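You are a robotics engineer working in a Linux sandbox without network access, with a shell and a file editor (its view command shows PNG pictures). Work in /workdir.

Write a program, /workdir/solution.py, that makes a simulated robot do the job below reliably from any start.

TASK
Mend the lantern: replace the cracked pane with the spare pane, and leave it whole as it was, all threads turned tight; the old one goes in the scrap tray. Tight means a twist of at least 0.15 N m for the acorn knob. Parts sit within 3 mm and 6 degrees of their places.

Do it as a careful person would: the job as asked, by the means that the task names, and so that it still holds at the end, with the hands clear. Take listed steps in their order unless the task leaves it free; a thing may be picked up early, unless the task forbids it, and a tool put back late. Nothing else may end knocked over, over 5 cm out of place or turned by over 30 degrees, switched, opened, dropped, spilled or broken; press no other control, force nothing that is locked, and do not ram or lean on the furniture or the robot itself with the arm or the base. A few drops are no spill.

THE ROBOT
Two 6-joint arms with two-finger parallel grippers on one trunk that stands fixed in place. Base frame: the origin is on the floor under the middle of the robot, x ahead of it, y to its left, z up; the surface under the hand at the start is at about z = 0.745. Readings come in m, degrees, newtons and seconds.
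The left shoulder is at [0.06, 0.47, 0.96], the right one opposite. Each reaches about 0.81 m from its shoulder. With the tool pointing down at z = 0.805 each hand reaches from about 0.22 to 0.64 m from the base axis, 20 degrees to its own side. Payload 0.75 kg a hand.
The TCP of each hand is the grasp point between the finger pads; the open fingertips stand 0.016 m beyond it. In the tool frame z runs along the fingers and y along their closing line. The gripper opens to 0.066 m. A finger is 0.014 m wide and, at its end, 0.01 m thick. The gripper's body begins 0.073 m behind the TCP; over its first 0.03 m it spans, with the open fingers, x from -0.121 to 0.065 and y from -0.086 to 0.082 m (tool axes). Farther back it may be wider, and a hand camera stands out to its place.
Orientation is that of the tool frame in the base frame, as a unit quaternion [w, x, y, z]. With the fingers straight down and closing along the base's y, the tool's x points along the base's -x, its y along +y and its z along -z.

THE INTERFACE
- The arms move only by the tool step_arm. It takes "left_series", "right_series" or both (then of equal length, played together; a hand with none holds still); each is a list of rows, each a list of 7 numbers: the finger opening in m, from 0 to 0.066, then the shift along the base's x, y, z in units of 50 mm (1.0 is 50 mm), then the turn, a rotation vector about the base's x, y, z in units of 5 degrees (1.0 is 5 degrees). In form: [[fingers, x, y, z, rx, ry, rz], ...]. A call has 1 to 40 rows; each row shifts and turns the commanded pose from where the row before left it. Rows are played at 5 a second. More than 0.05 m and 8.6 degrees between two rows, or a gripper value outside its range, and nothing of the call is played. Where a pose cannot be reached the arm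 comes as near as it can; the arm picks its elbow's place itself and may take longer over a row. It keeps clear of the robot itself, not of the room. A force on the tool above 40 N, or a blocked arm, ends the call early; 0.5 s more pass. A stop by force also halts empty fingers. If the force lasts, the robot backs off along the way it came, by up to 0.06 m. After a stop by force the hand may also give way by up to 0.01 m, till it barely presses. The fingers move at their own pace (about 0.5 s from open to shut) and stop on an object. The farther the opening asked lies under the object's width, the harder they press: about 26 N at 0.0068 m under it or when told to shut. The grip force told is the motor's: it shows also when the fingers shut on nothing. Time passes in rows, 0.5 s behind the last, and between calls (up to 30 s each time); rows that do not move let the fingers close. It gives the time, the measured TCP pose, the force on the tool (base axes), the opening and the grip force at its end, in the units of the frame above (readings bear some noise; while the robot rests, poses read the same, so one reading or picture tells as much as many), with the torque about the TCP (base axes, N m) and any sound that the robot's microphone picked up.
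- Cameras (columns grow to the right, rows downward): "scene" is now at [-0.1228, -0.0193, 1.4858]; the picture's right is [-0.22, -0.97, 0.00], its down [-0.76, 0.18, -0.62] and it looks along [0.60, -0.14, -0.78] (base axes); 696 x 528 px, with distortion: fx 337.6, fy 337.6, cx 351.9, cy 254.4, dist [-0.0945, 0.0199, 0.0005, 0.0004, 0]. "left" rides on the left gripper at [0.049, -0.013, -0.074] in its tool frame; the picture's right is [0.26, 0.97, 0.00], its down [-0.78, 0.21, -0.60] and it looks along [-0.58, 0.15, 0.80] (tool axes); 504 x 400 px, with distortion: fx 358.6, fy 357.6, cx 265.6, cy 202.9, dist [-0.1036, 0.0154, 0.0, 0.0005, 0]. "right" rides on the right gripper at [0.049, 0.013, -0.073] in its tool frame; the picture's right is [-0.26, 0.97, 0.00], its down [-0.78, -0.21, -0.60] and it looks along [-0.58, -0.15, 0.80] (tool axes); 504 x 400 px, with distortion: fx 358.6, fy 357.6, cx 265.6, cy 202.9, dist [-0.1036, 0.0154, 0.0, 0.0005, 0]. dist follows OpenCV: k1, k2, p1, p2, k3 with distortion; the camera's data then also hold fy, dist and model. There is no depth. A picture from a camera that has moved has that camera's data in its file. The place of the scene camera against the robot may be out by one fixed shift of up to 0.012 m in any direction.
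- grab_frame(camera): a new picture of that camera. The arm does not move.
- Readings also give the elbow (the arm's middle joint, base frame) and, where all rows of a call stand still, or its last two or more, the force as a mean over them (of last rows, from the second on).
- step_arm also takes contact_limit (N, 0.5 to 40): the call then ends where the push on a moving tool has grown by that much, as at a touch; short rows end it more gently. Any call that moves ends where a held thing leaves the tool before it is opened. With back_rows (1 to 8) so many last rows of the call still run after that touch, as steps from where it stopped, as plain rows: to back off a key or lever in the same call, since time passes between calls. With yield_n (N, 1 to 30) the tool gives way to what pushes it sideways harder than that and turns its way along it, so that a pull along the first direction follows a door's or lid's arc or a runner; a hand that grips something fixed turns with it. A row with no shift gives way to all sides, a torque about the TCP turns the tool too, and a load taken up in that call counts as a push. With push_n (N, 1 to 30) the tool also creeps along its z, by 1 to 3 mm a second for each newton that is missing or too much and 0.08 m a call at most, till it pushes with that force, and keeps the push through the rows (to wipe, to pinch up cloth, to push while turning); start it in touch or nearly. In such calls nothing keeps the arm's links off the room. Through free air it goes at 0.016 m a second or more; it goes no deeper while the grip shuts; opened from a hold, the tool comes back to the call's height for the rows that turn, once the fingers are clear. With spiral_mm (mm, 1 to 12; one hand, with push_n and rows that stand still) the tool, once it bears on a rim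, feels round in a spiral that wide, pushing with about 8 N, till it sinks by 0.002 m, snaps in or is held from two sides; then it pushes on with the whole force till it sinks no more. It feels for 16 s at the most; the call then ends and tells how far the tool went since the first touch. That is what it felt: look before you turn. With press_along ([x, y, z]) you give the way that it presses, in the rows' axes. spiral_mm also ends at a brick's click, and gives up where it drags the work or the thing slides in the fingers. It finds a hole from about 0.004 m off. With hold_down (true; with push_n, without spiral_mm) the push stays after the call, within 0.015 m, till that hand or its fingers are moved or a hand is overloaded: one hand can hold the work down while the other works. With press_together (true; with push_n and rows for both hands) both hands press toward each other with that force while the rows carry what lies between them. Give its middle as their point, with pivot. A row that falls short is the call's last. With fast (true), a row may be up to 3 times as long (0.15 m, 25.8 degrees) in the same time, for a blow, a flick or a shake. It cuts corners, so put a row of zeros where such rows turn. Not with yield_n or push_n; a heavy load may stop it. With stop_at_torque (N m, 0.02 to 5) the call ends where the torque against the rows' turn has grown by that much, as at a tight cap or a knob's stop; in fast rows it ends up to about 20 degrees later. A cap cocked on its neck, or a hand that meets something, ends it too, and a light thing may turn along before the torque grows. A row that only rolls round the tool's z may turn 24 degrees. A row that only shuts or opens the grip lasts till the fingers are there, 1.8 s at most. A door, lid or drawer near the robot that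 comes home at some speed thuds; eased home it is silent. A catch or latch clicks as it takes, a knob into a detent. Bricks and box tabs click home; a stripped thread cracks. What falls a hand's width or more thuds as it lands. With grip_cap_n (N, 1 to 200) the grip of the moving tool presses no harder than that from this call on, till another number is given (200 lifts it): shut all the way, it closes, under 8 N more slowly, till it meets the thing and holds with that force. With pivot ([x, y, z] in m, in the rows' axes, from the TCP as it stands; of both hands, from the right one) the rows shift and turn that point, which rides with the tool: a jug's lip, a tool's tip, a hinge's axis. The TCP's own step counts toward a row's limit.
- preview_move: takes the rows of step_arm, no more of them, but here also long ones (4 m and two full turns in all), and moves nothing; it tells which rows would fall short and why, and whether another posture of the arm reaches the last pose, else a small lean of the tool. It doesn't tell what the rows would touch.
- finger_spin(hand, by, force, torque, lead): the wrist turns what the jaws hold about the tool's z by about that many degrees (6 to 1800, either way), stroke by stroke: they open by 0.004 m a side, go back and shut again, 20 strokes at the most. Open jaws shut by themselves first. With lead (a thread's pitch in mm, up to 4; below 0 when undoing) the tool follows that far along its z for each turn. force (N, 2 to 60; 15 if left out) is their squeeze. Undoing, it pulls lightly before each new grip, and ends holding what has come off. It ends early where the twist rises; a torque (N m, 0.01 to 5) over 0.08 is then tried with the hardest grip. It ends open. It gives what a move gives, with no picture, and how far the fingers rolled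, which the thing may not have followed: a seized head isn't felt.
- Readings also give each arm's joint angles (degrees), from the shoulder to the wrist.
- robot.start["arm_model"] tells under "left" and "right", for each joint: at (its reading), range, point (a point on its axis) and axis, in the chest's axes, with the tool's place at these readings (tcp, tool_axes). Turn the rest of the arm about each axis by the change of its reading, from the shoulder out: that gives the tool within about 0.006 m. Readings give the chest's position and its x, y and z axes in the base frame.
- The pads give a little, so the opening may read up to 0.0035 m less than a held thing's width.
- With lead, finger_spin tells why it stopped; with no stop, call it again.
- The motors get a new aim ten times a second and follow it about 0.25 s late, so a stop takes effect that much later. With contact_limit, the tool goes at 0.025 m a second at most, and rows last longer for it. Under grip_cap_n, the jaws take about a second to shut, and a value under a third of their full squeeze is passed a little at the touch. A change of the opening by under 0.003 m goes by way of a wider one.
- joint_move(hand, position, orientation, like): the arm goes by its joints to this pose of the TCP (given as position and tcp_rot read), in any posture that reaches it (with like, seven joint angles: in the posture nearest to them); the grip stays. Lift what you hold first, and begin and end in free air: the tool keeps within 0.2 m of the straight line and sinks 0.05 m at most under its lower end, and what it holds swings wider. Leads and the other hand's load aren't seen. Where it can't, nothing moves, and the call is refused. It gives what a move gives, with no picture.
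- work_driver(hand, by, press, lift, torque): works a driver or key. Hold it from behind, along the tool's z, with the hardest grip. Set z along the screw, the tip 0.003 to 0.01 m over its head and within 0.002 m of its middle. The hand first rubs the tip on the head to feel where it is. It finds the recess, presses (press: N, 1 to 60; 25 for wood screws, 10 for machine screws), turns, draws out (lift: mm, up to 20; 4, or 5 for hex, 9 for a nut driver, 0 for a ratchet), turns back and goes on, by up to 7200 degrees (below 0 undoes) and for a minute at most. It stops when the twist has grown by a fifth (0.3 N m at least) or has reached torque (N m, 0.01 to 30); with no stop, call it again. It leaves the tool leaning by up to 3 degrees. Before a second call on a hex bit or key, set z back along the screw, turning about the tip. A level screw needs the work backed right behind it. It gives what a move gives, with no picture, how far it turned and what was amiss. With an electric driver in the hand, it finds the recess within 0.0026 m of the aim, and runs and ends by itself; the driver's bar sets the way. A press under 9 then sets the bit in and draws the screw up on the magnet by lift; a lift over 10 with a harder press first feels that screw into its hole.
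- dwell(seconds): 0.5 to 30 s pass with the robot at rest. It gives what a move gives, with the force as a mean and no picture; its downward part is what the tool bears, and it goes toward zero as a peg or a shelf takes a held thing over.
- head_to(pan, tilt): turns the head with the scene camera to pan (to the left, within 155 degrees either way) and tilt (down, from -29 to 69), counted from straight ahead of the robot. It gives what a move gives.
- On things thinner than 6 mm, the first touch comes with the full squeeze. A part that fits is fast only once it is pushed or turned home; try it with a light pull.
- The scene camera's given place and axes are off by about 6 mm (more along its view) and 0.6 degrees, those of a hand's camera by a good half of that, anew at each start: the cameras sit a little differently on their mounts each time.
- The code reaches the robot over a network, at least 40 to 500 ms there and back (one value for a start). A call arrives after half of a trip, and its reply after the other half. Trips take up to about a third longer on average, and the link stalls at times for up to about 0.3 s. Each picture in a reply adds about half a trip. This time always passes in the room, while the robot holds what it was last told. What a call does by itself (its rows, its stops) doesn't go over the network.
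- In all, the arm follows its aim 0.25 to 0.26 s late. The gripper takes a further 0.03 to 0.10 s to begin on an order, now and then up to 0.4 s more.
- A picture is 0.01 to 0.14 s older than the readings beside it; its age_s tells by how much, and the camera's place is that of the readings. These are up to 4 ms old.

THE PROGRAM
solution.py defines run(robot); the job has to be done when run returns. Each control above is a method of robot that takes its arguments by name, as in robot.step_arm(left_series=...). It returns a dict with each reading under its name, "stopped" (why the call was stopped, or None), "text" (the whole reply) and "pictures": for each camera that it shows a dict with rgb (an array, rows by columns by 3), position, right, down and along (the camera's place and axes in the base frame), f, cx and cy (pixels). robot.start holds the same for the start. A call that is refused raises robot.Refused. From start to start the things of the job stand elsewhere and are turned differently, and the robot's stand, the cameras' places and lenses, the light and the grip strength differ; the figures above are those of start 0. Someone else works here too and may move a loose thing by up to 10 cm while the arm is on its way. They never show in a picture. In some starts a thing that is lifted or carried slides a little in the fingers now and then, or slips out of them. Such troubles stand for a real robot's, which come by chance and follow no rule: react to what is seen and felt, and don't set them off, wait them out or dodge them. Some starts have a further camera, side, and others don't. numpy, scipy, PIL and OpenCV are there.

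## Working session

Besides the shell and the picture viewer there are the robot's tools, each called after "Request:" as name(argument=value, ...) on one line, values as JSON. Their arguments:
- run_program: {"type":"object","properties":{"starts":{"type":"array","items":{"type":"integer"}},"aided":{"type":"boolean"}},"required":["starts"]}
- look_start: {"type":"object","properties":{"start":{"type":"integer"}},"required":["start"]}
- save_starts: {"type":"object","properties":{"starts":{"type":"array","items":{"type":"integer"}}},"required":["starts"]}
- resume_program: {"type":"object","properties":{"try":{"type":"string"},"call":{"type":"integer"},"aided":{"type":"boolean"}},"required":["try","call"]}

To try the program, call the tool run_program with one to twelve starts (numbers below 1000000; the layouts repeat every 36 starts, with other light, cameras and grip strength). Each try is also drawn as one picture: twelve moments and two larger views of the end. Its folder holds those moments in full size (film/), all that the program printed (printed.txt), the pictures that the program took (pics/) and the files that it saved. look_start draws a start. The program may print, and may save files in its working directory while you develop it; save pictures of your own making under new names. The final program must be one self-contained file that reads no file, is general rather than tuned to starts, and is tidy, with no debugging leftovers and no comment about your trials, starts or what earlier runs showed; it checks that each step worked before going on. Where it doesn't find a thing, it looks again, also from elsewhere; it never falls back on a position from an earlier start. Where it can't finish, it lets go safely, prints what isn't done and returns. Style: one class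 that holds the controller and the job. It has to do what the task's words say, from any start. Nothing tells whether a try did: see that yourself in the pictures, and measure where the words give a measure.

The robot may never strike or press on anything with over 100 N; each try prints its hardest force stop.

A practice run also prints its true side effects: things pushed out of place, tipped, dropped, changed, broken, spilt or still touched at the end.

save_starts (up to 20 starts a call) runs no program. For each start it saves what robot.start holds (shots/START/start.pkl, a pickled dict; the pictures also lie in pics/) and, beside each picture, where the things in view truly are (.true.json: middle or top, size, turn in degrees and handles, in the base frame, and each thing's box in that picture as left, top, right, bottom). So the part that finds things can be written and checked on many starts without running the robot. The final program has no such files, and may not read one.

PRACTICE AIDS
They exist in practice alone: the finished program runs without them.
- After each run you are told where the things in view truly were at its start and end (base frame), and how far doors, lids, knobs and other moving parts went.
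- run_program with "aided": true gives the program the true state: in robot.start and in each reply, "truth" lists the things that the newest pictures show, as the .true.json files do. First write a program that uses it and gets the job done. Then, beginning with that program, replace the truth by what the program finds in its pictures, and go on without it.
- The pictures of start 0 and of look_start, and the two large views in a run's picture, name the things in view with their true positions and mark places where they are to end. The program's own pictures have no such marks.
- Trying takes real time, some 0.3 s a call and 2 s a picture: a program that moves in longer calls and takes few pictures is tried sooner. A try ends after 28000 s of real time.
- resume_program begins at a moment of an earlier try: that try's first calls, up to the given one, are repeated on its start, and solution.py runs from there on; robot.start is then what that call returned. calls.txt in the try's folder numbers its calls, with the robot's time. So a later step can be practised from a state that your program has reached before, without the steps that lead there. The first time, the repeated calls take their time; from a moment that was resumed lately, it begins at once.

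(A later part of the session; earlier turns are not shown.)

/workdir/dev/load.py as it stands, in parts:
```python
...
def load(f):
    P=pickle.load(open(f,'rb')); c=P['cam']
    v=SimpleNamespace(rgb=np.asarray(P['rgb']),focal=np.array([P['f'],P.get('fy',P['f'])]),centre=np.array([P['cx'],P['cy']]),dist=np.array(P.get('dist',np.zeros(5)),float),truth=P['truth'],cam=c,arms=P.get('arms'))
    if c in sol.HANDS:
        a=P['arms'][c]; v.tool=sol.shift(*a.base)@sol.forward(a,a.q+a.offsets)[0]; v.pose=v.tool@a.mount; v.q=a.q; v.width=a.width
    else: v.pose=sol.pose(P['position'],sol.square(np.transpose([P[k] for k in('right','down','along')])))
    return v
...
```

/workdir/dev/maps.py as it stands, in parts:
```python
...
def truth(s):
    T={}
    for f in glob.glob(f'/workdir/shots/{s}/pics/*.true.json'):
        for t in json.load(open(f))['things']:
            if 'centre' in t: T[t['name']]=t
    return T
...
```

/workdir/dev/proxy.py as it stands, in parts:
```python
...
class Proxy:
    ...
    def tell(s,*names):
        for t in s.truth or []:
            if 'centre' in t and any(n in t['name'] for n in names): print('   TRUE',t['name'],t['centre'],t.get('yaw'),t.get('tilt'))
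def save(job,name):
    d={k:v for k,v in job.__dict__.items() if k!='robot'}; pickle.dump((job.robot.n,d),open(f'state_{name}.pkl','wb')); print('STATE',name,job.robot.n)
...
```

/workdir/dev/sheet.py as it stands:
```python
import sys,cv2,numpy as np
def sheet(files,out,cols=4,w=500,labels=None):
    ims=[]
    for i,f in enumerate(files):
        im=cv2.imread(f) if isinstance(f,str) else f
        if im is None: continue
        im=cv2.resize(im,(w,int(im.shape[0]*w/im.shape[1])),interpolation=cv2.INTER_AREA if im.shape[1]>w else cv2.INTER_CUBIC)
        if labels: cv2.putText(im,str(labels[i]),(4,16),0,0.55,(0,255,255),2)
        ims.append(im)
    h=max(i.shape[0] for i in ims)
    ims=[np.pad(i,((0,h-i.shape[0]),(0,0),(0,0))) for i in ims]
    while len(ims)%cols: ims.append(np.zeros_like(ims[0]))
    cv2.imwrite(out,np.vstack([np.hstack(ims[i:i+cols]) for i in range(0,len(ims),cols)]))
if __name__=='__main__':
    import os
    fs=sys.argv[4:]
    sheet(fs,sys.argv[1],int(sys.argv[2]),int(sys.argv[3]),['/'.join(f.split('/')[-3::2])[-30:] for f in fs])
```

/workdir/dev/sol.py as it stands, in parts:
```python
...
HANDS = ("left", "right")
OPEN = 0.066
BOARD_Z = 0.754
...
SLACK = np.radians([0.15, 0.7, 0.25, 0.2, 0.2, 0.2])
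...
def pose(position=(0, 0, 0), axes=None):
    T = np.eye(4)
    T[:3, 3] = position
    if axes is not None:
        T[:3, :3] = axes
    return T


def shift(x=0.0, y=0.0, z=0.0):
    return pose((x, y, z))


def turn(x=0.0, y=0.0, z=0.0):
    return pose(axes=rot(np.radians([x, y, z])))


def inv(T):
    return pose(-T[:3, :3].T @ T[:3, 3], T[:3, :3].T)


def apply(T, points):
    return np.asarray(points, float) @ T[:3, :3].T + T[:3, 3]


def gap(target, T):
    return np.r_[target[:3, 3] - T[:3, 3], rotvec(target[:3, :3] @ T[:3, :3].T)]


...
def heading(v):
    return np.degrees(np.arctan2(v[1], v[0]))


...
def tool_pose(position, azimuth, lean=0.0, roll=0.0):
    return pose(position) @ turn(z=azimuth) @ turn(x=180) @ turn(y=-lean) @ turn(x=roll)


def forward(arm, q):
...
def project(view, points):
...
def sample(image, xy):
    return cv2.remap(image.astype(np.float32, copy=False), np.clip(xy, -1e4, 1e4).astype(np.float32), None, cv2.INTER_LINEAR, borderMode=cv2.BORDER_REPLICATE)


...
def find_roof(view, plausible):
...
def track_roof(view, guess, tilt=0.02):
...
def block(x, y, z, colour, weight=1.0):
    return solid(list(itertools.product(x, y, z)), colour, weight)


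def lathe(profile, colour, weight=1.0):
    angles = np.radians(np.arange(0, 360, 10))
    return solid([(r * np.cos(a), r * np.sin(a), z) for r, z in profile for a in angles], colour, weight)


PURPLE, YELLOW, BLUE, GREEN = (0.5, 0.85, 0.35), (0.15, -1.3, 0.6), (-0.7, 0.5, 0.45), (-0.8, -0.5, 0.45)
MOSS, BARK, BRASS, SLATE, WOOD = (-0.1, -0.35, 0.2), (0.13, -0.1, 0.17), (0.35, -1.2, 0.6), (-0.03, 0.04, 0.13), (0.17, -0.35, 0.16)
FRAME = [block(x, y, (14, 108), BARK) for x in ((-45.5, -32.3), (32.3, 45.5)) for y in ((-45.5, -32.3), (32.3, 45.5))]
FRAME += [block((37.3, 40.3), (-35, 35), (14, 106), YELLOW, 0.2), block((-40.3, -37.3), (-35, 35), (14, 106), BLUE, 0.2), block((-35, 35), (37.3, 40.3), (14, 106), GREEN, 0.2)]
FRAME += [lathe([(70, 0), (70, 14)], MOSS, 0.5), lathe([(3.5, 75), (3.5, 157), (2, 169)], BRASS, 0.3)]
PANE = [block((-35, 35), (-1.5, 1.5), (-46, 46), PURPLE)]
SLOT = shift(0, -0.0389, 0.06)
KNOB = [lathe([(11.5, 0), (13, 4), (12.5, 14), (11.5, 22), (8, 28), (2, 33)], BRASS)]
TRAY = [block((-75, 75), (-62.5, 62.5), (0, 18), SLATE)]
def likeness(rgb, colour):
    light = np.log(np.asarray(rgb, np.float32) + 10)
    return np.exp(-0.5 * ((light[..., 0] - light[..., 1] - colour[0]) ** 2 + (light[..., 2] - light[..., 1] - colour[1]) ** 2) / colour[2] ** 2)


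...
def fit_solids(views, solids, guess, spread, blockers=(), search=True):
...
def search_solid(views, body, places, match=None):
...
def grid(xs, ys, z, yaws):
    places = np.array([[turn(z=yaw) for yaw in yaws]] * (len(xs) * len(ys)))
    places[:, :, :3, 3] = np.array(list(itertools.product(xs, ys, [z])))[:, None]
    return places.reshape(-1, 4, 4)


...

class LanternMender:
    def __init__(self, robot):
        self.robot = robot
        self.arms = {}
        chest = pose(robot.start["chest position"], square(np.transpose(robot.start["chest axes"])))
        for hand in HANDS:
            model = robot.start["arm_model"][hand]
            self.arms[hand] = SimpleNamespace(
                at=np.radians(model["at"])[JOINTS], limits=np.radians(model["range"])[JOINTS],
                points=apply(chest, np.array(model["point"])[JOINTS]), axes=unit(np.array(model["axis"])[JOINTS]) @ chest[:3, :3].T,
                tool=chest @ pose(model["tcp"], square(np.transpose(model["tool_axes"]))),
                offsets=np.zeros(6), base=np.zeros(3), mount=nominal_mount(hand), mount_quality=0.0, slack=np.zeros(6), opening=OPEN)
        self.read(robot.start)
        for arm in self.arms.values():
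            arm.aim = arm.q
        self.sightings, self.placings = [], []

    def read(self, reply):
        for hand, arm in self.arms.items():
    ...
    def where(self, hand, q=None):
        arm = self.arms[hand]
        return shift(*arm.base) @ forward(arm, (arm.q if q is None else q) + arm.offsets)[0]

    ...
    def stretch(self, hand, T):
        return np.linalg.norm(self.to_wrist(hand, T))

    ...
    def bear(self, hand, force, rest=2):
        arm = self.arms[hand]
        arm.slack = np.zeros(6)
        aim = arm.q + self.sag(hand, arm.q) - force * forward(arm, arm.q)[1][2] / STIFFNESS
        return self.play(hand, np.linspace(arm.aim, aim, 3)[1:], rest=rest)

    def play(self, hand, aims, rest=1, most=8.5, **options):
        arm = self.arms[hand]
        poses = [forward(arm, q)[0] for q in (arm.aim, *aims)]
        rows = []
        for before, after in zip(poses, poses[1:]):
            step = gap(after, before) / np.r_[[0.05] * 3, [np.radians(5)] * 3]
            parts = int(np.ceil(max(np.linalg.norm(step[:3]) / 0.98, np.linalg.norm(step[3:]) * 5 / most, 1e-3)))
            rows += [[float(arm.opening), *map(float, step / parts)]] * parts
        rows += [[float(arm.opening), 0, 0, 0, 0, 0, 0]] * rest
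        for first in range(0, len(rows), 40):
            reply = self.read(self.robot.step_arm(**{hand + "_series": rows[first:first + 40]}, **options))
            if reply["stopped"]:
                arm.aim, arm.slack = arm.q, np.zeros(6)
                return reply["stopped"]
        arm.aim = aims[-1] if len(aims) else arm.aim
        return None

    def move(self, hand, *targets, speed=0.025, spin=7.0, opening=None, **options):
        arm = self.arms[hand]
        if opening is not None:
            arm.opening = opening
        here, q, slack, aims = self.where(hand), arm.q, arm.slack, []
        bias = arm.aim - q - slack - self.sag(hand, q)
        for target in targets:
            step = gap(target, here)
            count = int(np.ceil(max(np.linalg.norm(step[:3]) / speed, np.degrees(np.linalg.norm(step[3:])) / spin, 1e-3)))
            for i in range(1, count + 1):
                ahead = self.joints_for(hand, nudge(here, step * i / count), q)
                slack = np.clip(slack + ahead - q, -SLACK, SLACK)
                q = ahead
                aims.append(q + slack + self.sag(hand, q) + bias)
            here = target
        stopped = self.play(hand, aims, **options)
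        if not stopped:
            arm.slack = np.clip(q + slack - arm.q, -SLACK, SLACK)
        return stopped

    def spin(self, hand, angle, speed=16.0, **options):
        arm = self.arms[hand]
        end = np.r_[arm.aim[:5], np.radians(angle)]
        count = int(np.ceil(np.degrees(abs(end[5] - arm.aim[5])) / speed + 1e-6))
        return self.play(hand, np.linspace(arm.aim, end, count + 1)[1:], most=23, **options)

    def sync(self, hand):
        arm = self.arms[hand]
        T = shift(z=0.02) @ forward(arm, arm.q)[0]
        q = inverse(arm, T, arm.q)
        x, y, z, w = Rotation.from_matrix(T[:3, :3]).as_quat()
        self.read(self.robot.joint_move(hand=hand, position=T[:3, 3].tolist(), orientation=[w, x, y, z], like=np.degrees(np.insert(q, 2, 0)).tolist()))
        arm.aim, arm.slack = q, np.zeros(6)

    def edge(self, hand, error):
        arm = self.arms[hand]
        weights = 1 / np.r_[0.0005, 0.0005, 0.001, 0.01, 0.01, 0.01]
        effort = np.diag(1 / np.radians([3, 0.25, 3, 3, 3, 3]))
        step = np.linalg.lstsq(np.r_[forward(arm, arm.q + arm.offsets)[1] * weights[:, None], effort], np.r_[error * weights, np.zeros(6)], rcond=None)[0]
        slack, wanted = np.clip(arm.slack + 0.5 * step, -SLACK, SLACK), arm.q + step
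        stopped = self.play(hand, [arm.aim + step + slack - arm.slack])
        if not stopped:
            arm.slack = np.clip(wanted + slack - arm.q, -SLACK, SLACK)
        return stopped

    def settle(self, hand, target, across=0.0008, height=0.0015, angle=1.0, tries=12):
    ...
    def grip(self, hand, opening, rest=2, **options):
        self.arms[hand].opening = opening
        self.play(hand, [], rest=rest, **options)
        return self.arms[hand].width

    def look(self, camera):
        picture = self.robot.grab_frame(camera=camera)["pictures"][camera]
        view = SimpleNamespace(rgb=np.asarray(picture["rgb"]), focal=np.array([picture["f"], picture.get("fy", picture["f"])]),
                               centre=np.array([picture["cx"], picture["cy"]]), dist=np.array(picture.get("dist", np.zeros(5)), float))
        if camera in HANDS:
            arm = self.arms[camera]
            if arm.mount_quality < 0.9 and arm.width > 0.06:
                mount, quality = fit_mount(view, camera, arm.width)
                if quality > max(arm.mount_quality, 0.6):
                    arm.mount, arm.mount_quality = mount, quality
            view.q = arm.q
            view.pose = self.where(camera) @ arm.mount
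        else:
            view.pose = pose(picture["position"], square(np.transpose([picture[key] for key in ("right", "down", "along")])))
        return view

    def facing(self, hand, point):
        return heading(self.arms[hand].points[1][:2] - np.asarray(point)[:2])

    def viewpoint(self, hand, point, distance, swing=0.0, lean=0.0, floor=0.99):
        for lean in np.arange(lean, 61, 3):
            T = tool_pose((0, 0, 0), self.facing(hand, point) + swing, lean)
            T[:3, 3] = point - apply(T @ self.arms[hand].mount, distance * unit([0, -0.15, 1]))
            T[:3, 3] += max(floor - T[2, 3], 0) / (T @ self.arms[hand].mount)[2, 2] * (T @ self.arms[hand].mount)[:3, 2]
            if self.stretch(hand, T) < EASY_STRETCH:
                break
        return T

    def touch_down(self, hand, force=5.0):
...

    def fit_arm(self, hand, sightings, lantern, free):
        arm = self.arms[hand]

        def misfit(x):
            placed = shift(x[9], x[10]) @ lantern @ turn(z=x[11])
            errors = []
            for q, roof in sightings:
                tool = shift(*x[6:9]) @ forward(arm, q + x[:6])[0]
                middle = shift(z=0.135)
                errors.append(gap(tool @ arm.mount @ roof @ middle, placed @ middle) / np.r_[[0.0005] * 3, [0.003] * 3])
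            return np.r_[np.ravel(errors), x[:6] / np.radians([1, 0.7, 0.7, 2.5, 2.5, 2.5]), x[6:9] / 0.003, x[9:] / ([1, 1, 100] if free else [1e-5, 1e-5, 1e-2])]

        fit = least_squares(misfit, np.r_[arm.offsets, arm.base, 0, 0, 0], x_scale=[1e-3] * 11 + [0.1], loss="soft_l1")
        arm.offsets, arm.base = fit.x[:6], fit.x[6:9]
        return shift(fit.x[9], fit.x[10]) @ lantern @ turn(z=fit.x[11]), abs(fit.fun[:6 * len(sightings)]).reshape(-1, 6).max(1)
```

View /workdir/dev/a.png

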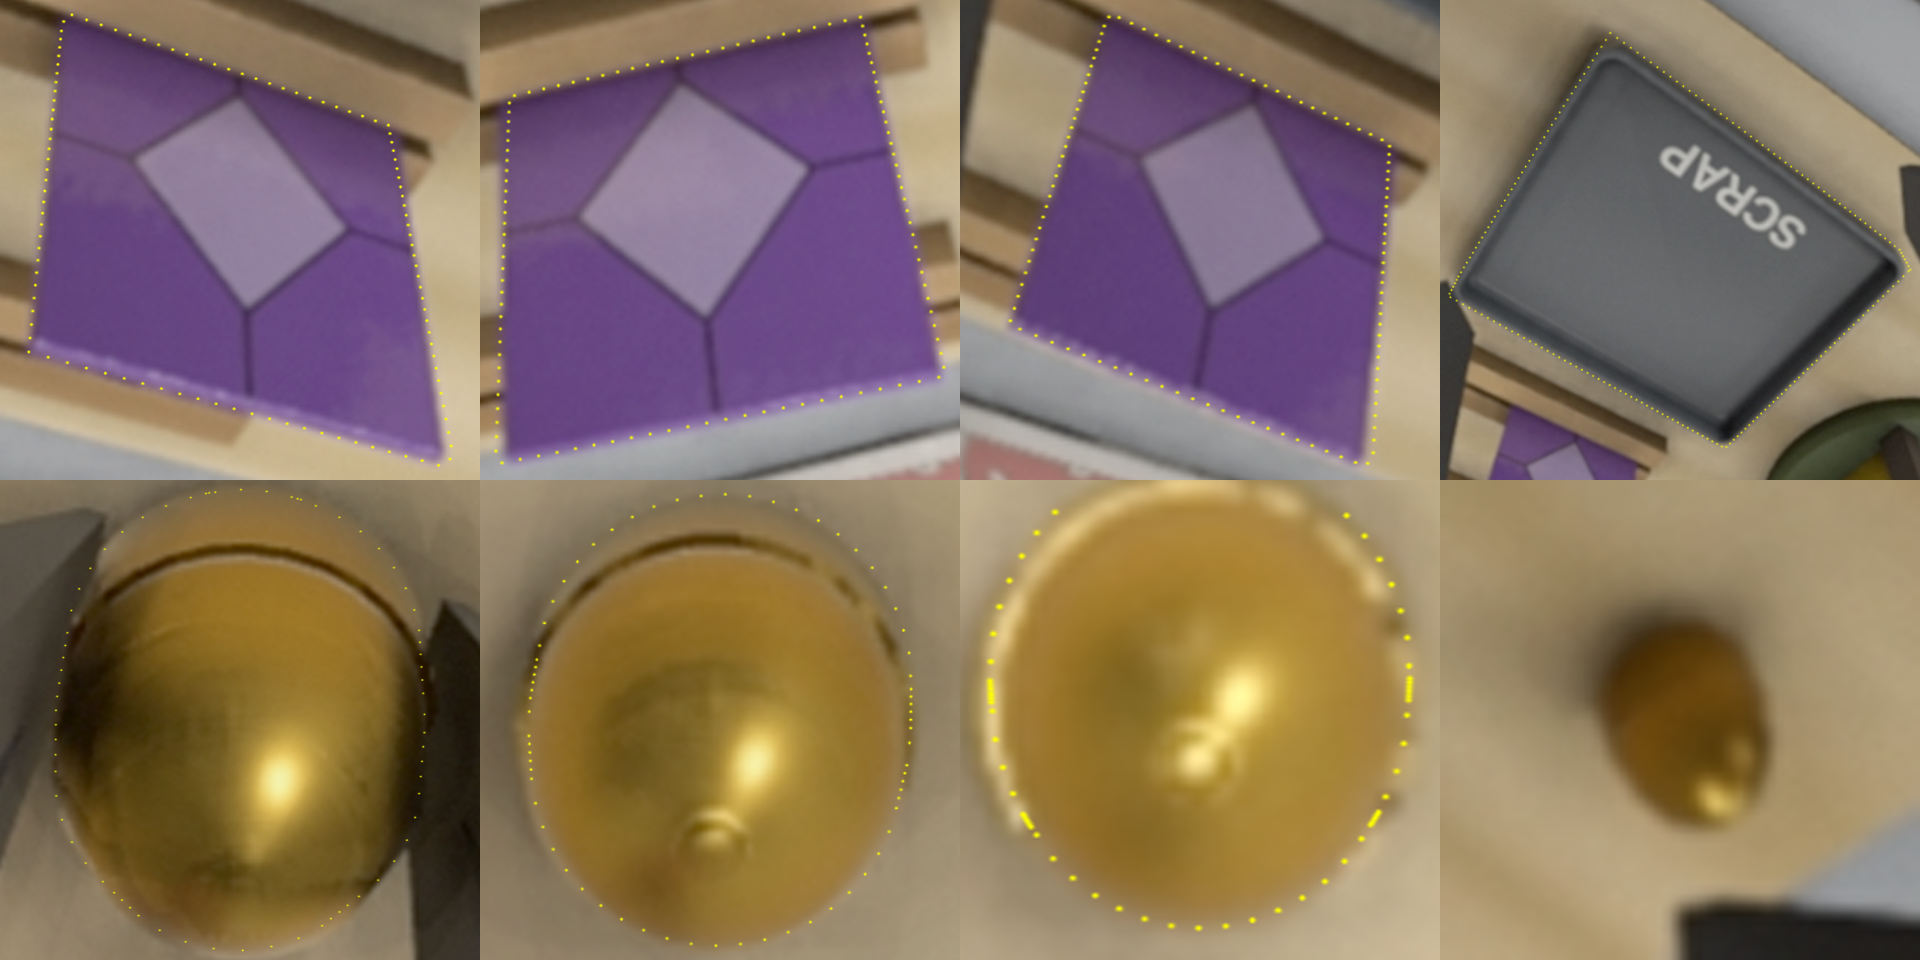

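```bash
cd /workdir; cat runs/018_start1/solution.py; dev/tr runs/018_start1 150 | head -60; python3 - <<'E'
import sys; sys.path.insert(0,'/workdir/dev')
import pickle,numpy as np
np.set_printoptions(precision=3,suppress=True)
n,d=pickle.load(open('/workdir/runs/019_start1/state_open.pkl','rb'))
for h,a in d['arms'].items(): print(h,a.points,np.degrees(a.limits).T,np.degrees(a.q),np.degrees(a.offsets),a.base)
from maps import truth
print([ (s,round(float(np.hypot(truth(s)['lantern frame']['centre'][0]-.06,truth(s)['lantern frame']['centre'][1]-.47)),3)) for s in range(36)])
E
```

```text
import sys; sys.path.insert(0,'/workdir/dev')
from sol import *
from proxy import *
def run(robot):
    r=Proxy(robot); j=LanternMender(r); r.job=j; h='left'
    up=lambda T:T[2,2]>0.95 and abs(T[2,3]-BOARD_Z)<0.03
    v=j.look('scene'); L=v.pose@find_roof(v,up); L=pose([*L[:2,3],BOARD_Z])@turn(z=heading(L[:,0])); print(L[:3,3],heading(L[:,0]))
    j.sync('left'); j.sync('right')
    j.move('right',tool_pose([0.3,-0.3,1.05],180))
    S=[]
    for az,lean,dist in[(135,15,0.3),(180,0,0.22),(135,0,0.2),(90,0,0.22),(135,5,0.19),(135,0,0.16)]:
        T=tool_pose([0,0,0],az,lean); T[:3,3]=apply(L,[0,0,0.135])-T[:3,:3]@([0.049,0,-0.073]+dist*np.array([-0.58,0,0.8])); T[2,3]=max(T[2,3],0.99)
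        j.move(h,T); v=j.look(h); S.append((v.q,find_roof(v,up)))
    L,e=j.fit_arm(h,S,L,True); a=j.arms[h]; print(L[:3,3],heading(L[:,0]),e,np.degrees(a.offsets),a.base,a.mount_quality)
    j.L=L
    def see():
        v=j.look(h); T=track_roof(v,j.L); t={t['name']:t for t in r.truth}; k,f=t['acorn knob'],t['lantern frame']
        print('   true',f['centre'],f['yaw'],f['tilt'],'knob',k['centre'][2],k['yaw'],'seen',None if T is None else (apply(T,[0,0,.175])*1e3).round(1),'tool',(j.where(h)[:3,3]*1e3).round(1),'F',a.force,'Tz',round(a.twist,2))
        return T
    j.settle(h,tool_pose(apply(L,[0,0,0.21]),135))
    j.grip(h,0.045); j.spin(h,-160)
    for i in range(14):
        G=tool_pose([*apply(j.L,[0,0,0.175])[:2],BOARD_Z+0.177+0.0008*i],heading(j.where(h)[:,0])); j.settle(h,G)
        j.grip(h,0.0,grip_cap_n=20); j.bear(h,8); print('  pressed',a.force)
        j.spin(h,160); T=see()
        if T is not None: j.L=T
        j.bear(h,0)
        save(j,f'knob{i}')
        if i>=7:
            G=j.where(h); j.settle(h,shift(z=0.012)@G,height=0.003,across=0.002); T=see()
            if T is not None and T[2,3]<BOARD_Z+0.003: print('FREE'); break
            j.settle(h,G,height=0.001,across=0.002,tries=4)
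        j.grip(h,0.045); j.spin(h,-160)
    j.move(h,shift(z=0.03)@j.where(h)); see(); save(j,'off')
[0.4095 0.0278 0.754 ] -89.58143646674247
#2 1.5 L joint_movehand=left p=265.9 113.7 1090.4 F=-4 5 -4 Tz=0.0 w=65.8 gf=0 
#3 2.5 R joint_movehand=right p=269.3 -103.3 1092.9 F=-3 -6 -3 Tz=0.02 w=66.2 gf=0 
[0.421  0.0443 0.754 ] -88.58259622155757 [1.1308 1.1986 0.6317 1.2089 0.5397 0.3296] [-0.0038  0.2657  0.1521 -2.0423 -1.4971 -1.9733] [-0.     -0.  
#22 32.6 L 2 grip_cap_n=20 p=412.8 43.1 934.5 F=4 -5 1 Tz=-0.02 w=24.4 gf=18 
  pressed [ 6.3 -7.7 11.7]
   true [0.412, 0.039, 0.838] -89.0 0 knob 0.929 -140.0 seen [420.6  44.7 928.8] tool [420.6  44.4 930.9] F [-4.5  6.4  1.9] Tz 0.06
STATE knob0 26
#29 49.3 L 2 grip_cap_n=20 p=411.9 43.5 934.5 F=-1 1 -0 Tz=0.01 w=23.8 gf=17 
  pressed [-0.5  0.6  4. ]
   true [0.412, 0.039, 0.838] -89.0 0 knob 0.93 176.0 seen [421.   45.1 928.9] tool [420.9  45.  931.6] F [-7.8  9.6  2.8] Tz 0.05
STATE knob1 33
#43 73.5 L 2 grip_cap_n=20 p=412.2 43.6 933.3 F=-3 2 -0 Tz=-0.01 w=24.0 gf=18 
  pressed [-3.4  3.3  3.2]
   true [0.411, 0.04, 0.838] -92.0 0 knob 0.931 130.0 seen [420.   45.6 928.8] tool [420.1  44.7 930.3] F [-4.3  5.2  4.8] Tz 0.02
STATE knob2 47
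#61 102.5 L 2 grip_cap_n=20 p=411.1 44.4 934.7 F=9 -10 0 Tz=0.02 w=23.9 gf=18 
  pressed [-4.2  5.1  5. ]
   true [0.411, 0.04, 0.838] -92.0 0 knob 0.932 86.0 seen [420.1  45.8 928.8] tool [419.9  45.4 931.7] F [-2.8  2.1  5.4] Tz 0.03
STATE knob3 65
#74 125.6 L 2 grip_cap_n=20 p=411.5 44.2 938.8 F=9 -11 2 Tz=-0.01 w=23.8 gf=18 
  pressed [ 0.4 -0.7  4.8]
   true [0.411, 0.04, 0.838] -92.0 0 knob 0.933 40.0 seen [420.3  46.  928.8] tool [419.9  45.7 936. ] F [-6.   6.6  2.5] Tz 0.02
STATE knob4 78
#84 145.5 L 2 grip_cap_n=20 p=412.0 44.6 939.1 F=8 -9 -0 Tz=0.01 w=23.7 gf=18 
  pressed [-7.   6.4  2.2]
   true [0.411, 0.04, 0.838] -92.0 0 knob 0.934 -4.0 seen [420.9  46.7 928.6] tool [420.4  45.9 936.3] F [ 0.8 -0.9  7.8] Tz 0.05
STATE knob5 88
#99 171.0 L 2 grip_cap_n=20 p=412.0 44.5 940.3 F=6 -8 3 Tz=0.03 w=23.6 gf=17 
  pressed [0.  0.2 7.7]
   true [0.41, 0.041, 0.838] -94.0 0 knob 0.935 -50.0 seen [419.7  46.8 928.8] tool [419.7  44.5 937.4] F [ 5.5 -6.3 10.9] Tz 0.05
STATE knob6 103
#108 189.9 L 2 grip_cap_n=20 p=411.7 44.8 942.6 F=2 -3 -0 Tz=0.03 w=23.5 gf=18 
  pressed [ 0.1 -2.1  5.8]
   true [0.41, 0.041, 0.838] -94.0 0 knob 0.935 -95.0 seen [419.3  47.1 928.9] tool [418.8  45.2 939.2] F [ 0.1 -1.1  5. ] Tz 0.02
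STATE knob7 112
   true [0.41, 0.041, 0.838] -94.0 0 knob 0.95 -95.0 seen [419.3  47.2 928.8] tool [418.9  44.9 954.5] F [-8.4 10.1 -2.7] Tz 0.01
FREE
   true [0.41, 0.041, 0.838] -94.0 0 knob 0.983 -95.0 seen [419.6  47.2 928.6] tool [417.2  46.9 987. ] F [-7.   8.8 -3.4] Tz -0.01
STATE off 116
left [[0.06  0.47  0.912]
 [0.06  0.47  0.96 ]
 [0.119 0.368 1.242]
 [0.218 0.196 1.265]
 [0.268 0.11  1.276]
 [0.267 0.111 1.171]] [[-175. -104.    2. -175. -105. -175.]
 [ 175.   70.  178.  175.  126.  175.]] [43.071  4.091 89.62   2.152 87.097  0.081] [-0.004  0.266  0.152 -2.042 -1.497 -1.973] [-0. -0.  0.]
right [[ 0.06  -0.47   0.912]
 [ 0.06  -0.47   0.96 ]
 [ 0.123 -0.359  1.238]
 [ 0.222 -0.187  1.265]
 [ 0.271 -0.101  1.279]
 [ 0.27  -0.102  1.174]] [[-175. -104.    2. -175. -105. -175.]
 [ 175.   70.  178.  175.  126.  175.]] [ 53.591   2.754 107.615   1.712  69.952   5.417] [ 2.293  0.262  0.232 -1.496 -0.453  1.511] [ 0.024 -0.003 -0.001]
[(0, 0.556), (1, 0.556), (2, 0.54), (3, 0.575), (4, 0.573), (5, 0.534), (6, 0.547), (7, 0.576), (8, 0.576), (9, 0.582), (10, 0.473), (11, 0.53), (12, 0.541), (13, 0.557), (14, 0.532), (15, 0.548), (16, 0.539), (17, 0.585), (18, 0.54), (19, 0.478), (20, 0.544), (21, 0.516), (22, 0.5), (23, 0.506), (24, 0.524), (25, 0.663), (26, 0.539), (27, 0.577), (28, 0.543), (29, 0.553), (30, 0.565), (31, 0.556), (32, 0.532), (33, 0.576), (34, 0.515), (35, 0.558)]
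```

```bash
cd /workdir/dev; cp sol.py sol_v1.py; python3 - <<'E'
s=open('sol.py').read()
head,cls=s.split('class LanternMender:')
head=head.replace('''SLOT = shift(0, -0.0389, 0.06)
''','''RACKED_PANE = [block((-35, 35), (-1.5, 1.5), (-32, 46), PURPLE)]
SLOT = shift(0, -0.0389, 0.06)
PANE_HOLD = tool_pose((0, 0, 0.042), 0, 30)
ROOF_MIDDLE = (0, 0, 0.135)
ROOF_RIM = 0.108
KNOB_SEAT = 0.158
KNOB_WAIST = 0.019
''').replace('lathe([(70, 0), (70, 14)]','lathe([(68, 0), (68, 14)]')
head=head.replace('''UP = np''','''CLEAR_Z = 0.99
UP = np''')
head+='''def upright(T, pivot, z=BOARD_Z):
    return pose((*apply(T, pivot)[:2], z)) @ turn(z=heading(T[:, 0]))


def apart(a, b):
    return np.linalg.norm(a[..., :2, 3] - b[..., :2, 3], axis=-1)


def tilt(T):
    return np.degrees(np.arccos(min(T[2, 2], 1)))


def map_board(views, lantern, tray):
    cells = grid(np.arange(0.15, 0.75, 0.005), np.arange(-0.45, 0.45, 0.005), BOARD_Z, [0])
    points, shape = cells[:, :3, 3], (len(np.unique(cells[:, 0, 3])), -1)
    wood = 0
    for view in views:
        local = apply(inv(view.pose), points)
        pixels = np.where(local[:, 2:] > 0.5 * np.linalg.norm(local, axis=1, keepdims=True), project(view, local), -9)
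        wood = wood + (sample(np.pad(likeness(view.rgb, WOOD), 1), pixels.reshape(*shape, 2) + 1) > 0.5)
    wood = cv2.morphologyEx((wood >= 2).astype(np.uint8), cv2.MORPH_OPEN, np.ones((3, 3)))
    _, labels, stats, _ = cv2.connectedComponentsWithStats(wood, connectivity=4)
    largest = (labels == 1 + stats[1:, cv2.CC_STAT_AREA].argmax()).astype(np.uint8)
    board = cv2.fillConvexPoly(np.zeros_like(wood), cv2.convexHull(cv2.findNonZero(largest)), 1).ravel() > 0
    free = board & ((wood.ravel() > 0) | (apart(cells, lantern) < 0.13)) & (abs(apply(inv(tray), points)[:, :2]) > [0.075, 0.0625]).any(1)
    free = cv2.morphologyEx(free.reshape(shape).astype(np.uint8), cv2.MORPH_CLOSE, np.ones((3, 3)))
    return cells, 0.005 * cv2.distanceTransform(free, cv2.DIST_L2, 5).ravel()


class Setback(Exception):
    """A step did not work; it is worth a new look and another try."""


'''
cls=cls.replace('''                arm.aim, arm.slack = arm.q, np.zeros(6)
                return reply["stopped"]''','''                arm.aim, arm.slack = arm.q, np.zeros(6)
                if "stop_at_torque" not in options:
                    raise Setback(reply["stopped"])
                return reply["stopped"]''')
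cls=cls.replace('''        stopped = self.play(hand, aims, **options)
        if not stopped:
            arm.slack = np.clip(q + slack - arm.q, -SLACK, SLACK)
        return stopped
''','''        self.play(hand, aims, **options)
        arm.slack = np.clip(q + slack - arm.q, -SLACK, SLACK)

    def travel(self, hand, target, height=CLEAR_Z, **options):
        here = self.where(hand)
        stations = [shift(z=max(height - T[2, 3], 0)) @ T for T in (here, target)]
        self.move(hand, *stations, target, **options)

    def park(self, hand):
        point = (0.3, 0.33 if hand == "left" else -0.33, 1.04)
        self.travel(hand, tool_pose(point, self.facing(hand, point)), opening=OPEN)
''')
cls=cls.replace('''        stopped = self.play(hand, [arm.aim + step + slack - arm.slack])
        if not stopped:
            arm.slack = np.clip(wanted + slack - arm.q, -SLACK, SLACK)
        return stopped
''','''        self.play(hand, [arm.aim + step + slack - arm.slack])
        arm.slack = np.clip(wanted + slack - arm.q, -SLACK, SLACK)
''')
cls=cls.replace("view.q = arm.q\n","view.hand, view.q = camera, arm.q\n").replace("floor=0.99","floor=CLEAR_Z")
cls=cls.replace("        self.sightings, self.placings = [], []\n","        self.sightings, self.placings = [], []\n        self.lantern = self.home = self.tray = self.spare = self.knob = self.roof = None\n")
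cls=cls[:cls.index('    def fit_arm')]
cls+='''    def reach(self, hand, places):
        return np.linalg.norm(places[..., :2, 3] - self.arms[hand].points[1][:2], axis=-1)

    def look_at(self, hand, point, distance, swing=0.0, lean=0.0, floor=CLEAR_Z):
        self.travel(hand, self.viewpoint(hand, np.asarray(point), distance, swing, lean, floor))
        return self.look(hand)

    def calibrate(self):
        middle = shift(*ROOF_MIDDLE)

        def placed(x):
            return [shift(*step[:2]) @ T @ turn(z=step[2]) for T, step in zip(self.placings, x[18:].reshape(-1, 3))]

        def misfit(x):
            errors, places, faults = [], placed(x), dict(zip(HANDS, x[:18].reshape(2, 9)))
            for view, roof, placing in self.sightings:
                arm, fault = self.arms[view.hand], faults[view.hand]
                seen = shift(*fault[6:]) @ forward(arm, view.q + fault[:6])[0] @ arm.mount @ roof
                errors.append(gap(seen @ middle, places[placing] @ middle) / np.r_[[0.0005] * 3, [0.003] * 3])
            return np.r_[np.ravel(errors), 0.7 * x[:18] / spread, x[18:] / np.tile([1, 1, 100], len(places))]

        spread = np.tile(np.r_[np.radians([1, 0.7, 0.7, 2.5, 2.5, 2.5]), [0.003] * 3], 2)
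        first = np.concatenate([np.r_[arm.offsets, arm.base] for arm in self.arms.values()] + [np.zeros(3 * len(self.placings))])
        fit = least_squares(misfit, first, x_scale=[1e-3] * 18 + [1e-3, 1e-3, 0.1] * len(self.placings), loss="soft_l1", f_scale=2, max_nfev=25)
        for arm, fault in zip(self.arms.values(), fit.x[:18].reshape(2, 9)):
            arm.offsets, arm.base = fault[:6], fault[6:]
        self.placings = placed(fit.x)
        for view, _, _ in self.sightings:
            view.pose = self.where(view.hand, view.q) @ self.arms[view.hand].mount
        return abs(fit.fun[:6 * len(self.sightings)]).reshape(-1, 6).max(1)

    def spot_roof(self, view, z=BOARD_Z):
        return find_roof(view, lambda T: tilt(T) < 15 and abs(T[2, 3] - z) < 0.04)

    def look_around(self, hands=HANDS):
        for camera in ("scene", "side"):
            if camera in self.robot.start["pictures"]:
                yield self.look(camera)
        for hand in hands:
            side = 1 if hand == "left" else -1
            for x, y in ((0.43, 0.0), (0.43, 0.18 * side), (0.45, -0.12 * side)):
                yield self.look_at(hand, (x, y, 0.8), 0.4, lean=5)
            self.park(hand)

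    def find_lantern(self):
        for view in self.look_around():
            roof = self.spot_roof(view)
            if roof is not None:
                self.lantern = upright(view.pose @ roof, ROOF_MIDDLE)
                return
        raise Setback("the lantern was not found")

    def study_lantern(self, viewpoints):
        earlier = len(self.sightings)
        self.placings.append(self.lantern)
        for hand in HANDS:
            for distance, swing, lean in viewpoints:
                view = self.look_at(hand, apply(self.lantern, ROOF_MIDDLE), distance, swing, lean)
                roof = self.spot_roof(view)
                if roof is not None:
                    self.sightings.append((view, roof, len(self.placings) - 1))
                    self.lantern = upright(view.pose @ roof, ROOF_MIDDLE)
            self.park(hand)
        hands = [view.hand for view, _, _ in self.sightings[earlier:]]
        if min(map(hands.count, HANDS)) < len(viewpoints) - 2 or self.calibrate()[earlier:].max() > 6:
            del self.sightings[earlier:], self.placings[-1]
            raise Setback("the views of the lantern do not agree")
        self.lantern = self.placings[-1]

    def find_tray(self, views):
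        places = grid(np.arange(0.24, 0.62, 0.012), np.arange(-0.42, 0.12, 0.012), BOARD_Z, range(0, 180, 15))
        guess, score = search_solid(views, TRAY[0], places[apart(places, self.lantern) > 0.11], tray_likeness)
        tray, quality = fit_solids(views, TRAY, guess, [8, 8, 1, 0.3, 0.3, 6])
        return tray if score > 0.3 and quality > 0.45 else None

    def survey(self):
        for hand in HANDS:
            self.park(hand)
        self.find_lantern()
        self.study_lantern([(0.3, 0, 15), (0.24, 40, 10), (0.22, 0, 0), (0.24, -40, 10), (0.2, 0, 35), (0.17, 0, 15)])
        views = [view for view, _, _ in self.sightings]
        for hand, y in (("left", 0.18), ("right", -0.16)):
            views += [self.look_at(hand, (x, y, BOARD_Z), 0.45, swing) for x, swing in ((0.47, 0), (0.42, 30 * np.sign(y)))]
            self.park(hand)
        self.tray = self.find_tray(views[-2:])
        if self.tray is None:
            raise Setback("the scrap tray was not found")
        self.cells, self.room = map_board(views, self.lantern, self.tray)

    def work_place(self):
        def strain(places):
            return np.maximum(self.reach("left", places) - 0.545, self.reach("right", places) - 0.635)

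        slot = self.lantern @ SLOT
        if strain(self.lantern) < 0.012 and abs(wrap(self.facing("right", slot[:3, 3]) - heading(slot[:, 0]))) < 10:
            return self.lantern
        cost = 5 * np.maximum(0.085 - self.room, 0) + np.maximum(strain(self.cells), -0.015) + 0.05 * apart(self.cells, self.lantern)
        place = self.cells[cost.argmin()]
        return place @ turn(z=self.facing("right", place[:3, 3]) + 3)

    def free_spot(self, radius, neighbours):
        margins = [self.room - min(radius, 0.05) - 0.01, 0.55 - self.reach("left", self.cells), self.cells[:, 1, 3] - self.lantern[1, 3] - 0.06]
        margins += [apart(self.cells, T) - radius - 0.095 for T in neighbours]
        return self.cells[(np.minimum(np.min(margins, axis=0), 0.02) - 0.02 * apart(self.cells, self.lantern)).argmax()]

    def see_roof(self, hand, guess):
        view = self.look(hand)
        roof = track_roof(view, guess)
        if roof is None:
            roof = self.spot_roof(view, guess[2, 3])
            return None if roof is None else view.pose @ roof
        return roof

    def approach_roof(self, hand, roof, hold):
        self.travel(hand, shift(z=0.05) @ roof @ hold, roof[2, 3] + CLEAR_Z - BOARD_Z, opening=0.05)
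        for rise in (0.05, 0.05, 0.05, 0.0):
            seen = self.see_roof(hand, roof)
            if seen is None:
                raise Setback("the roof is not where it was")
            moved, roof = apart(seen @ shift(*ROOF_MIDDLE), roof), upright(seen, ROOF_MIDDLE, seen[2, 3])
            if moved < 0.006:
                self.settle(hand, roof @ hold, across=0.001)
                return roof
            self.move(hand, shift(z=0.05) @ roof @ hold)
        raise Setback("the roof does not keep its place")

    def take(self, hand, width, force=200):
        if abs(self.grip(hand, 0.0, grip_cap_n=force) - width) > 0.0035:
            raise Setback("the fingers did not close on the part")

    def set_down(self, hand, target, opening):
        self.settle(hand, shift(z=0.004) @ target, across=0.002, height=0.002, angle=1.5)
        self.touch_down(hand)
        self.grip(hand, opening, rest=3)

    def carry_lantern(self, place):
        if apart(self.lantern, place) < 0.01 and abs(wrap(heading(place[:, 0]) - heading(self.lantern[:, 0]))) < 5:
            return
        waist, lift = (0, 0, KNOB_SEAT + KNOB_WAIST), shift(z=0.03)

        def awkwardness(choice):
            hand, hold = choice
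            tools = [lift @ T @ hold for T in (self.lantern, place)]
            swing = max(abs(wrap(heading(T[:, 0]) - self.facing(hand, T[:3, 3]))) for T in tools)
            return tilt(hold @ turn(x=180)) + 0.05 * swing + 2000 * max(*(self.stretch(hand, T) - 0.58 for T in tools), 0) + 3 * (hand == "right")

        hand, hold = min(((hand, tool_pose(waist, azimuth, lean)) for hand in HANDS for azimuth in range(0, 360, 10) for lean in range(0, 36, 5)), key=awkwardness)
        self.lantern = self.approach_roof(hand, self.lantern, hold)
        self.take(hand, 0.024)
        hold = inv(self.lantern) @ self.where(hand)
        self.settle(hand, lift @ self.lantern @ hold, across=0.004, height=0.005, angle=2, tries=3)
        self.move(hand, lift @ place @ hold, speed=0.012, spin=4)
        seen = self.see_roof(hand, self.where(hand) @ inv(hold))
        if seen is not None:
            hold = inv(seen) @ self.where(hand)
        self.set_down(hand, place @ hold, 0.05)
        self.move(hand, shift(z=0.05) @ self.where(hand))
        seen = self.see_roof(hand, place)
        self.park(hand)
        if seen is None or tilt(seen) > 5:
            raise Setback("the lantern does not stand where it was put")
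        self.lantern = upright(seen, ROOF_MIDDLE)

    def knob_pose(self, rise):
        return tool_pose(apply(self.lantern, (0, 0, KNOB_SEAT + KNOB_WAIST + rise)), heading(self.where("left")[:, 0]))

    def follow_lantern(self):
        seen = track_roof(self.look("left"), self.lantern)
        if seen is None:
            raise Setback("the lantern is not under the hand")
        self.lantern = upright(seen, (0, 0, KNOB_SEAT))
        return seen[2, 3] - BOARD_Z

    def remove_knob(self):
        hand = "left"
        hold = inv(self.lantern) @ tool_pose(apply(self.lantern, (0, 0, KNOB_SEAT + KNOB_WAIST)), self.facing(hand, self.lantern[:3, 3]))
        self.lantern = self.approach_roof(hand, self.lantern, hold)
        for stroke in range(16):
            self.spin(hand, -160)
            self.settle(hand, self.knob_pose(min(0.0008 * stroke, 0.006)), across=0.0012, height=0.002, angle=1.5)
            self.take(hand, 0.024, force=20)
            self.bear(hand, 10)
            self.spin(hand, 160)
            self.bear(hand, 0)
            self.follow_lantern()
            if stroke >= 7:
                grasp = self.where(hand)
                self.settle(hand, shift(z=0.012) @ grasp, across=0.002, height=0.003, angle=2)
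                if self.follow_lantern() < 0.004:
                    break
                self.settle(hand, grasp, across=0.002, height=0.001, angle=2, tries=4)
            self.grip(hand, 0.045)
        else:
            raise Setback("the knob does not come off")
        self.move(hand, shift(z=0.03) @ self.where(hand))
        self.spin(hand, 0)
        self.roof_spot = self.free_spot(0.075, [self.lantern])
        self.knob = self.free_spot(0.03, [self.lantern, self.roof_spot])
        target = tool_pose(apply(self.knob, (0, 0, KNOB_WAIST)), self.facing(hand, self.knob[:3, 3]))
        self.travel(hand, shift(z=0.025) @ target)
        self.set_down(hand, target, 0.05)
        self.move(hand, shift(z=0.04) @ target)
        self.knob = self.see_knob()

    def see_knob(self):
        view = self.look("left")
        x, y = self.knob[:2, 3]
        guess, score = search_solid([view], KNOB[0], grid(x + np.arange(-0.12, 0.12, 0.004), y + np.arange(-0.12, 0.12, 0.004), BOARD_Z, [heading(view.pose[:, 2])]))
        knob, quality = fit_solids([view], KNOB, guess, [3, 3, 1, 1, 1, 0.1])
        if score < 0.25 or quality < 0.25:
            raise Setback("the knob is not where it was put")
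        return pose(knob[:3, 3])

    def roof_hold(self):
        return inv(self.lantern) @ tool_pose(apply(self.lantern, (0, 0, 0.151)), self.facing("left", self.lantern[:3, 3]), 12) @ shift(z=-0.0095)

    def remove_roof(self):
        hand, hold = "left", self.roof_hold()
        self.lantern = self.approach_roof(hand, self.lantern, hold)
        self.take(hand, 0.0305)
        self.bear(hand, 0)
        grasp = self.lantern @ hold
        for rise in (0.01, 0.03, 0.075):
            self.settle(hand, shift(z=rise) @ grasp, across=0.002, height=0.003, angle=1.5, tries=3)
        self.roof = shift(z=-ROOF_RIM) @ pose(self.roof_spot[:3, 3], self.lantern[:3, :3])
        self.travel(hand, shift(z=0.025) @ self.roof @ hold, grasp[2, 3] + 0.078)
        self.set_down(hand, self.roof @ hold, 0.05)
        self.move(hand, shift(z=0.05) @ self.roof @ hold)
        seen = self.see_roof(hand, self.roof)
        if seen is None:
            raise Setback("the roof is not where it was put")
        self.roof = seen
        self.park(hand)

    def see_frame(self, views, with_pane=False):
        solids = FRAME + [block((-35, 35), (-40.4, -37.4), (14, 106), PURPLE, 0.2)] * with_pane
        frame, quality = fit_solids(views, solids, self.lantern, [3, 3, 1, 0.5, 0.5, 3])
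        if quality < 0.5:
            raise Setback("the frame is not where it was")
        return frame

    def pull_pane(self):
        hand = "right"
        for distance, lean in ((0.22, 10), (0.17, 20)):
            self.lantern = self.see_frame([self.look_at(hand, apply(self.lantern, (0, 0, 0.1)), distance, 0, lean)], True)
        grasp = self.lantern @ SLOT @ PANE_HOLD
        self.travel(hand, shift(z=0.03) @ grasp, 0.96, opening=0.016)
        self.settle(hand, shift(z=0.025) @ grasp, across=0.002, height=0.003)
        self.look(hand)
        self.settle(hand, grasp)
        self.look(hand)
        self.take(hand, 0.002)
        self.look(hand)
        self.bear(hand, 0)
        for rise in (0.01, 0.025, 0.045, 0.07, 0.09, 0.11):
            self.settle(hand, shift(z=rise) @ grasp, across=0.0015, height=0.004, tries=3)
            self.look(hand)
'''
open('sol.py','w').write(head+'class LanternMender:'+cls)
E
cat >> proxy.py <<'E'
def brief(x):
    import sol
    if isinstance(x,np.ndarray) and x.shape==(4,4): return f"[{x[0,3]*1e3:.1f} {x[1,3]*1e3:.1f} {x[2,3]*1e3:.1f} y{sol.heading(x[:,0]):.1f} t{min(sol.tilt(x),180-sol.tilt(x)):.1f}]"
    if isinstance(x,np.ndarray): return str(x.round(1 if abs(x).max()>1 else 4)) if x.size<40 else f'arr{x.shape}'
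    if isinstance(x,(tuple,list)): return '('+' '.join(brief(y) for y in x[:6])+')'
    if isinstance(x,(float,np.floating)): return f'{x:.4g}'
    if isinstance(x,(str,int,bool,type(None),np.bool_)): return str(x)
    return '.'
def watch(owner,names,after=None):
    for n in names.split():
        def wrap(f,n=n):
            def g(*a,**k):
                try: r=f(*a,**k)
                except Exception as e: print(f'  ! {n}: {e!r}'[:300]); raise
                print(f'  > {n} = {brief(r)}')
                if after: after(n,*a)
                return r
            return g
        setattr(owner,n,wrap(getattr(owner,n)))
E
cat > ../solution.py <<'E'
import sys; sys.path.insert(0,'/workdir/dev')
import sol
from sol import *
from proxy import *
watch(sol,'search_solid fit_solids')
watch(LanternMender,'calibrate work_place free_spot see_roof follow_lantern find_tray')
def run(robot):
    r=Proxy(robot); j=LanternMender(r); r.job=j
    for h in HANDS: j.sync(h)
    def st(n): r.tell('frame','knob','roof','pane','tray'); print('  L',brief(j.lantern)); save(j,n)
    j.survey(); st('survey'); j.home=j.lantern
    j.carry_lantern(j.work_place()); st('carried')
    j.study_lantern([(0.24,30,10),(0.2,-20,20),(0.17,0,15)]); st('studied')
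    j.remove_knob(); st('knob')
    j.remove_roof(); st('roof')
    j.pull_pane(); st('pulled')
E
python3 - <<'E'
s=open('/workdir/dev/proxy.py').read()
s=s.replace("""        for t in s.truth or []:
            if 'centre' in t and any(n in t['name'] for n in names): print('   TRUE',t['name'],t['centre'],t.get('yaw'),t.get('tilt'))""",
"""        print('   TRUE',' | '.join(f"{t['name']} {[round(c*1e3) for c in t['centre']]} y{t.get('yaw')} t{t.get('tilt')}" for t in s.truth or [] if 'centre' in t and any(n in t['name'] for n in names)))""")
open('/workdir/dev/proxy.py','w').write(s)
E
python3 -c "import sol"
```

```text
(no output)
```

Request:
run_program(starts=[0], aided=true)

```text
start 0: the program crashed; ended at 76 s after 41 calls; force stops 0; side effects: none; picture: runs/020_start0/film.png
truly, at the start (base frame, m): lantern frame middle [0.479, 0.105, 0.838], turned -86.0 degrees; spare pane middle [0.553, -0.094, 0.8], turned -87.0 degrees; toadstool roof middle [0.479, 0.105, 0.887], turned -86.0 degrees; acorn knob middle [0.479, 0.105, 0.928], turned -86.0 degrees; cracked pane middle [0.44, 0.102, 0.814], turned -86.0 degrees; scrap tray top [0.434, -0.165, 0.758], turned -87.0 degrees; scrap tray middle [0.434, -0.165, 0.763], turned -87.0 degrees; lantern project board middle [0.511, 0.019, 0.756], turned -87.0 degrees
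truly, at the end (base frame, m): lantern frame middle [0.479, 0.105, 0.838], turned -86.0 degrees; spare pane middle [0.553, -0.094, 0.8], turned -87.0 degrees; toadstool roof middle [0.479, 0.105, 0.887], turned -86.0 degrees; acorn knob middle [0.479, 0.105, 0.928], turned -86.0 degrees; cracked pane middle [0.44, 0.102, 0.814], turned -86.0 degrees; scrap tray top [0.434, -0.165, 0.758], turned -87.0 degrees; scrap tray middle [0.434, -0.165, 0.763], turned -87.0 degrees; folded green t-shirt middle [0.507, 0.455, 0.776], turned -89.0 degrees; purple t-shirt middle [0.531, -0.488, 0.783]; folded green t-shirt middle [0.517, 0.459, 0.755], turned -91.0 degrees; laundry tray middle [0.527, -0.48, 0.772], turned -90.0 degrees; sign letter a middle [0.387, 0.647, 0.751], turned -70.0 degrees
Traceback (most recent call last):
  File "solution.py", line 11, in run
    j.survey(); st('survey'); j.home=j.lantern
    ~~~~~~~~^^
  File "/workdir/dev/sol.py", line 739, in survey
    raise Setback("the scrap tray was not found")
sol.Setback: the scrap tray was not found
```

```bash
cd /workdir; dev/tr; cd runs/020_start0; python3 ../../dev/sheet.py /workdir/dev/a.png 6 330 c*.png
```

```text
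#1 1.0 L joint_movehand=left p=293.3 197.3 1149.0 F=-4 6 -5 Tz=0.0 w=66.0 gf=0 
#2 1.9 R joint_movehand=right p=330.4 -120.5 1023.7 F=-5 -7 -3 Tz=-0.05 w=65.7 gf=0 
  > calibrate = [0.3 0.6 0.5 0.8 0.4 0.7 1.1 0.7 0.4 1.2 0.6 0.9]
  > search_solid = ([432.0 -168.0 754.0 y0.0 t0.0] 0.3481)
  > fit_solids = ([417.8 -156.3 753.7 y2.6 t0.0] 0.4133)
  > find_tray = None
```

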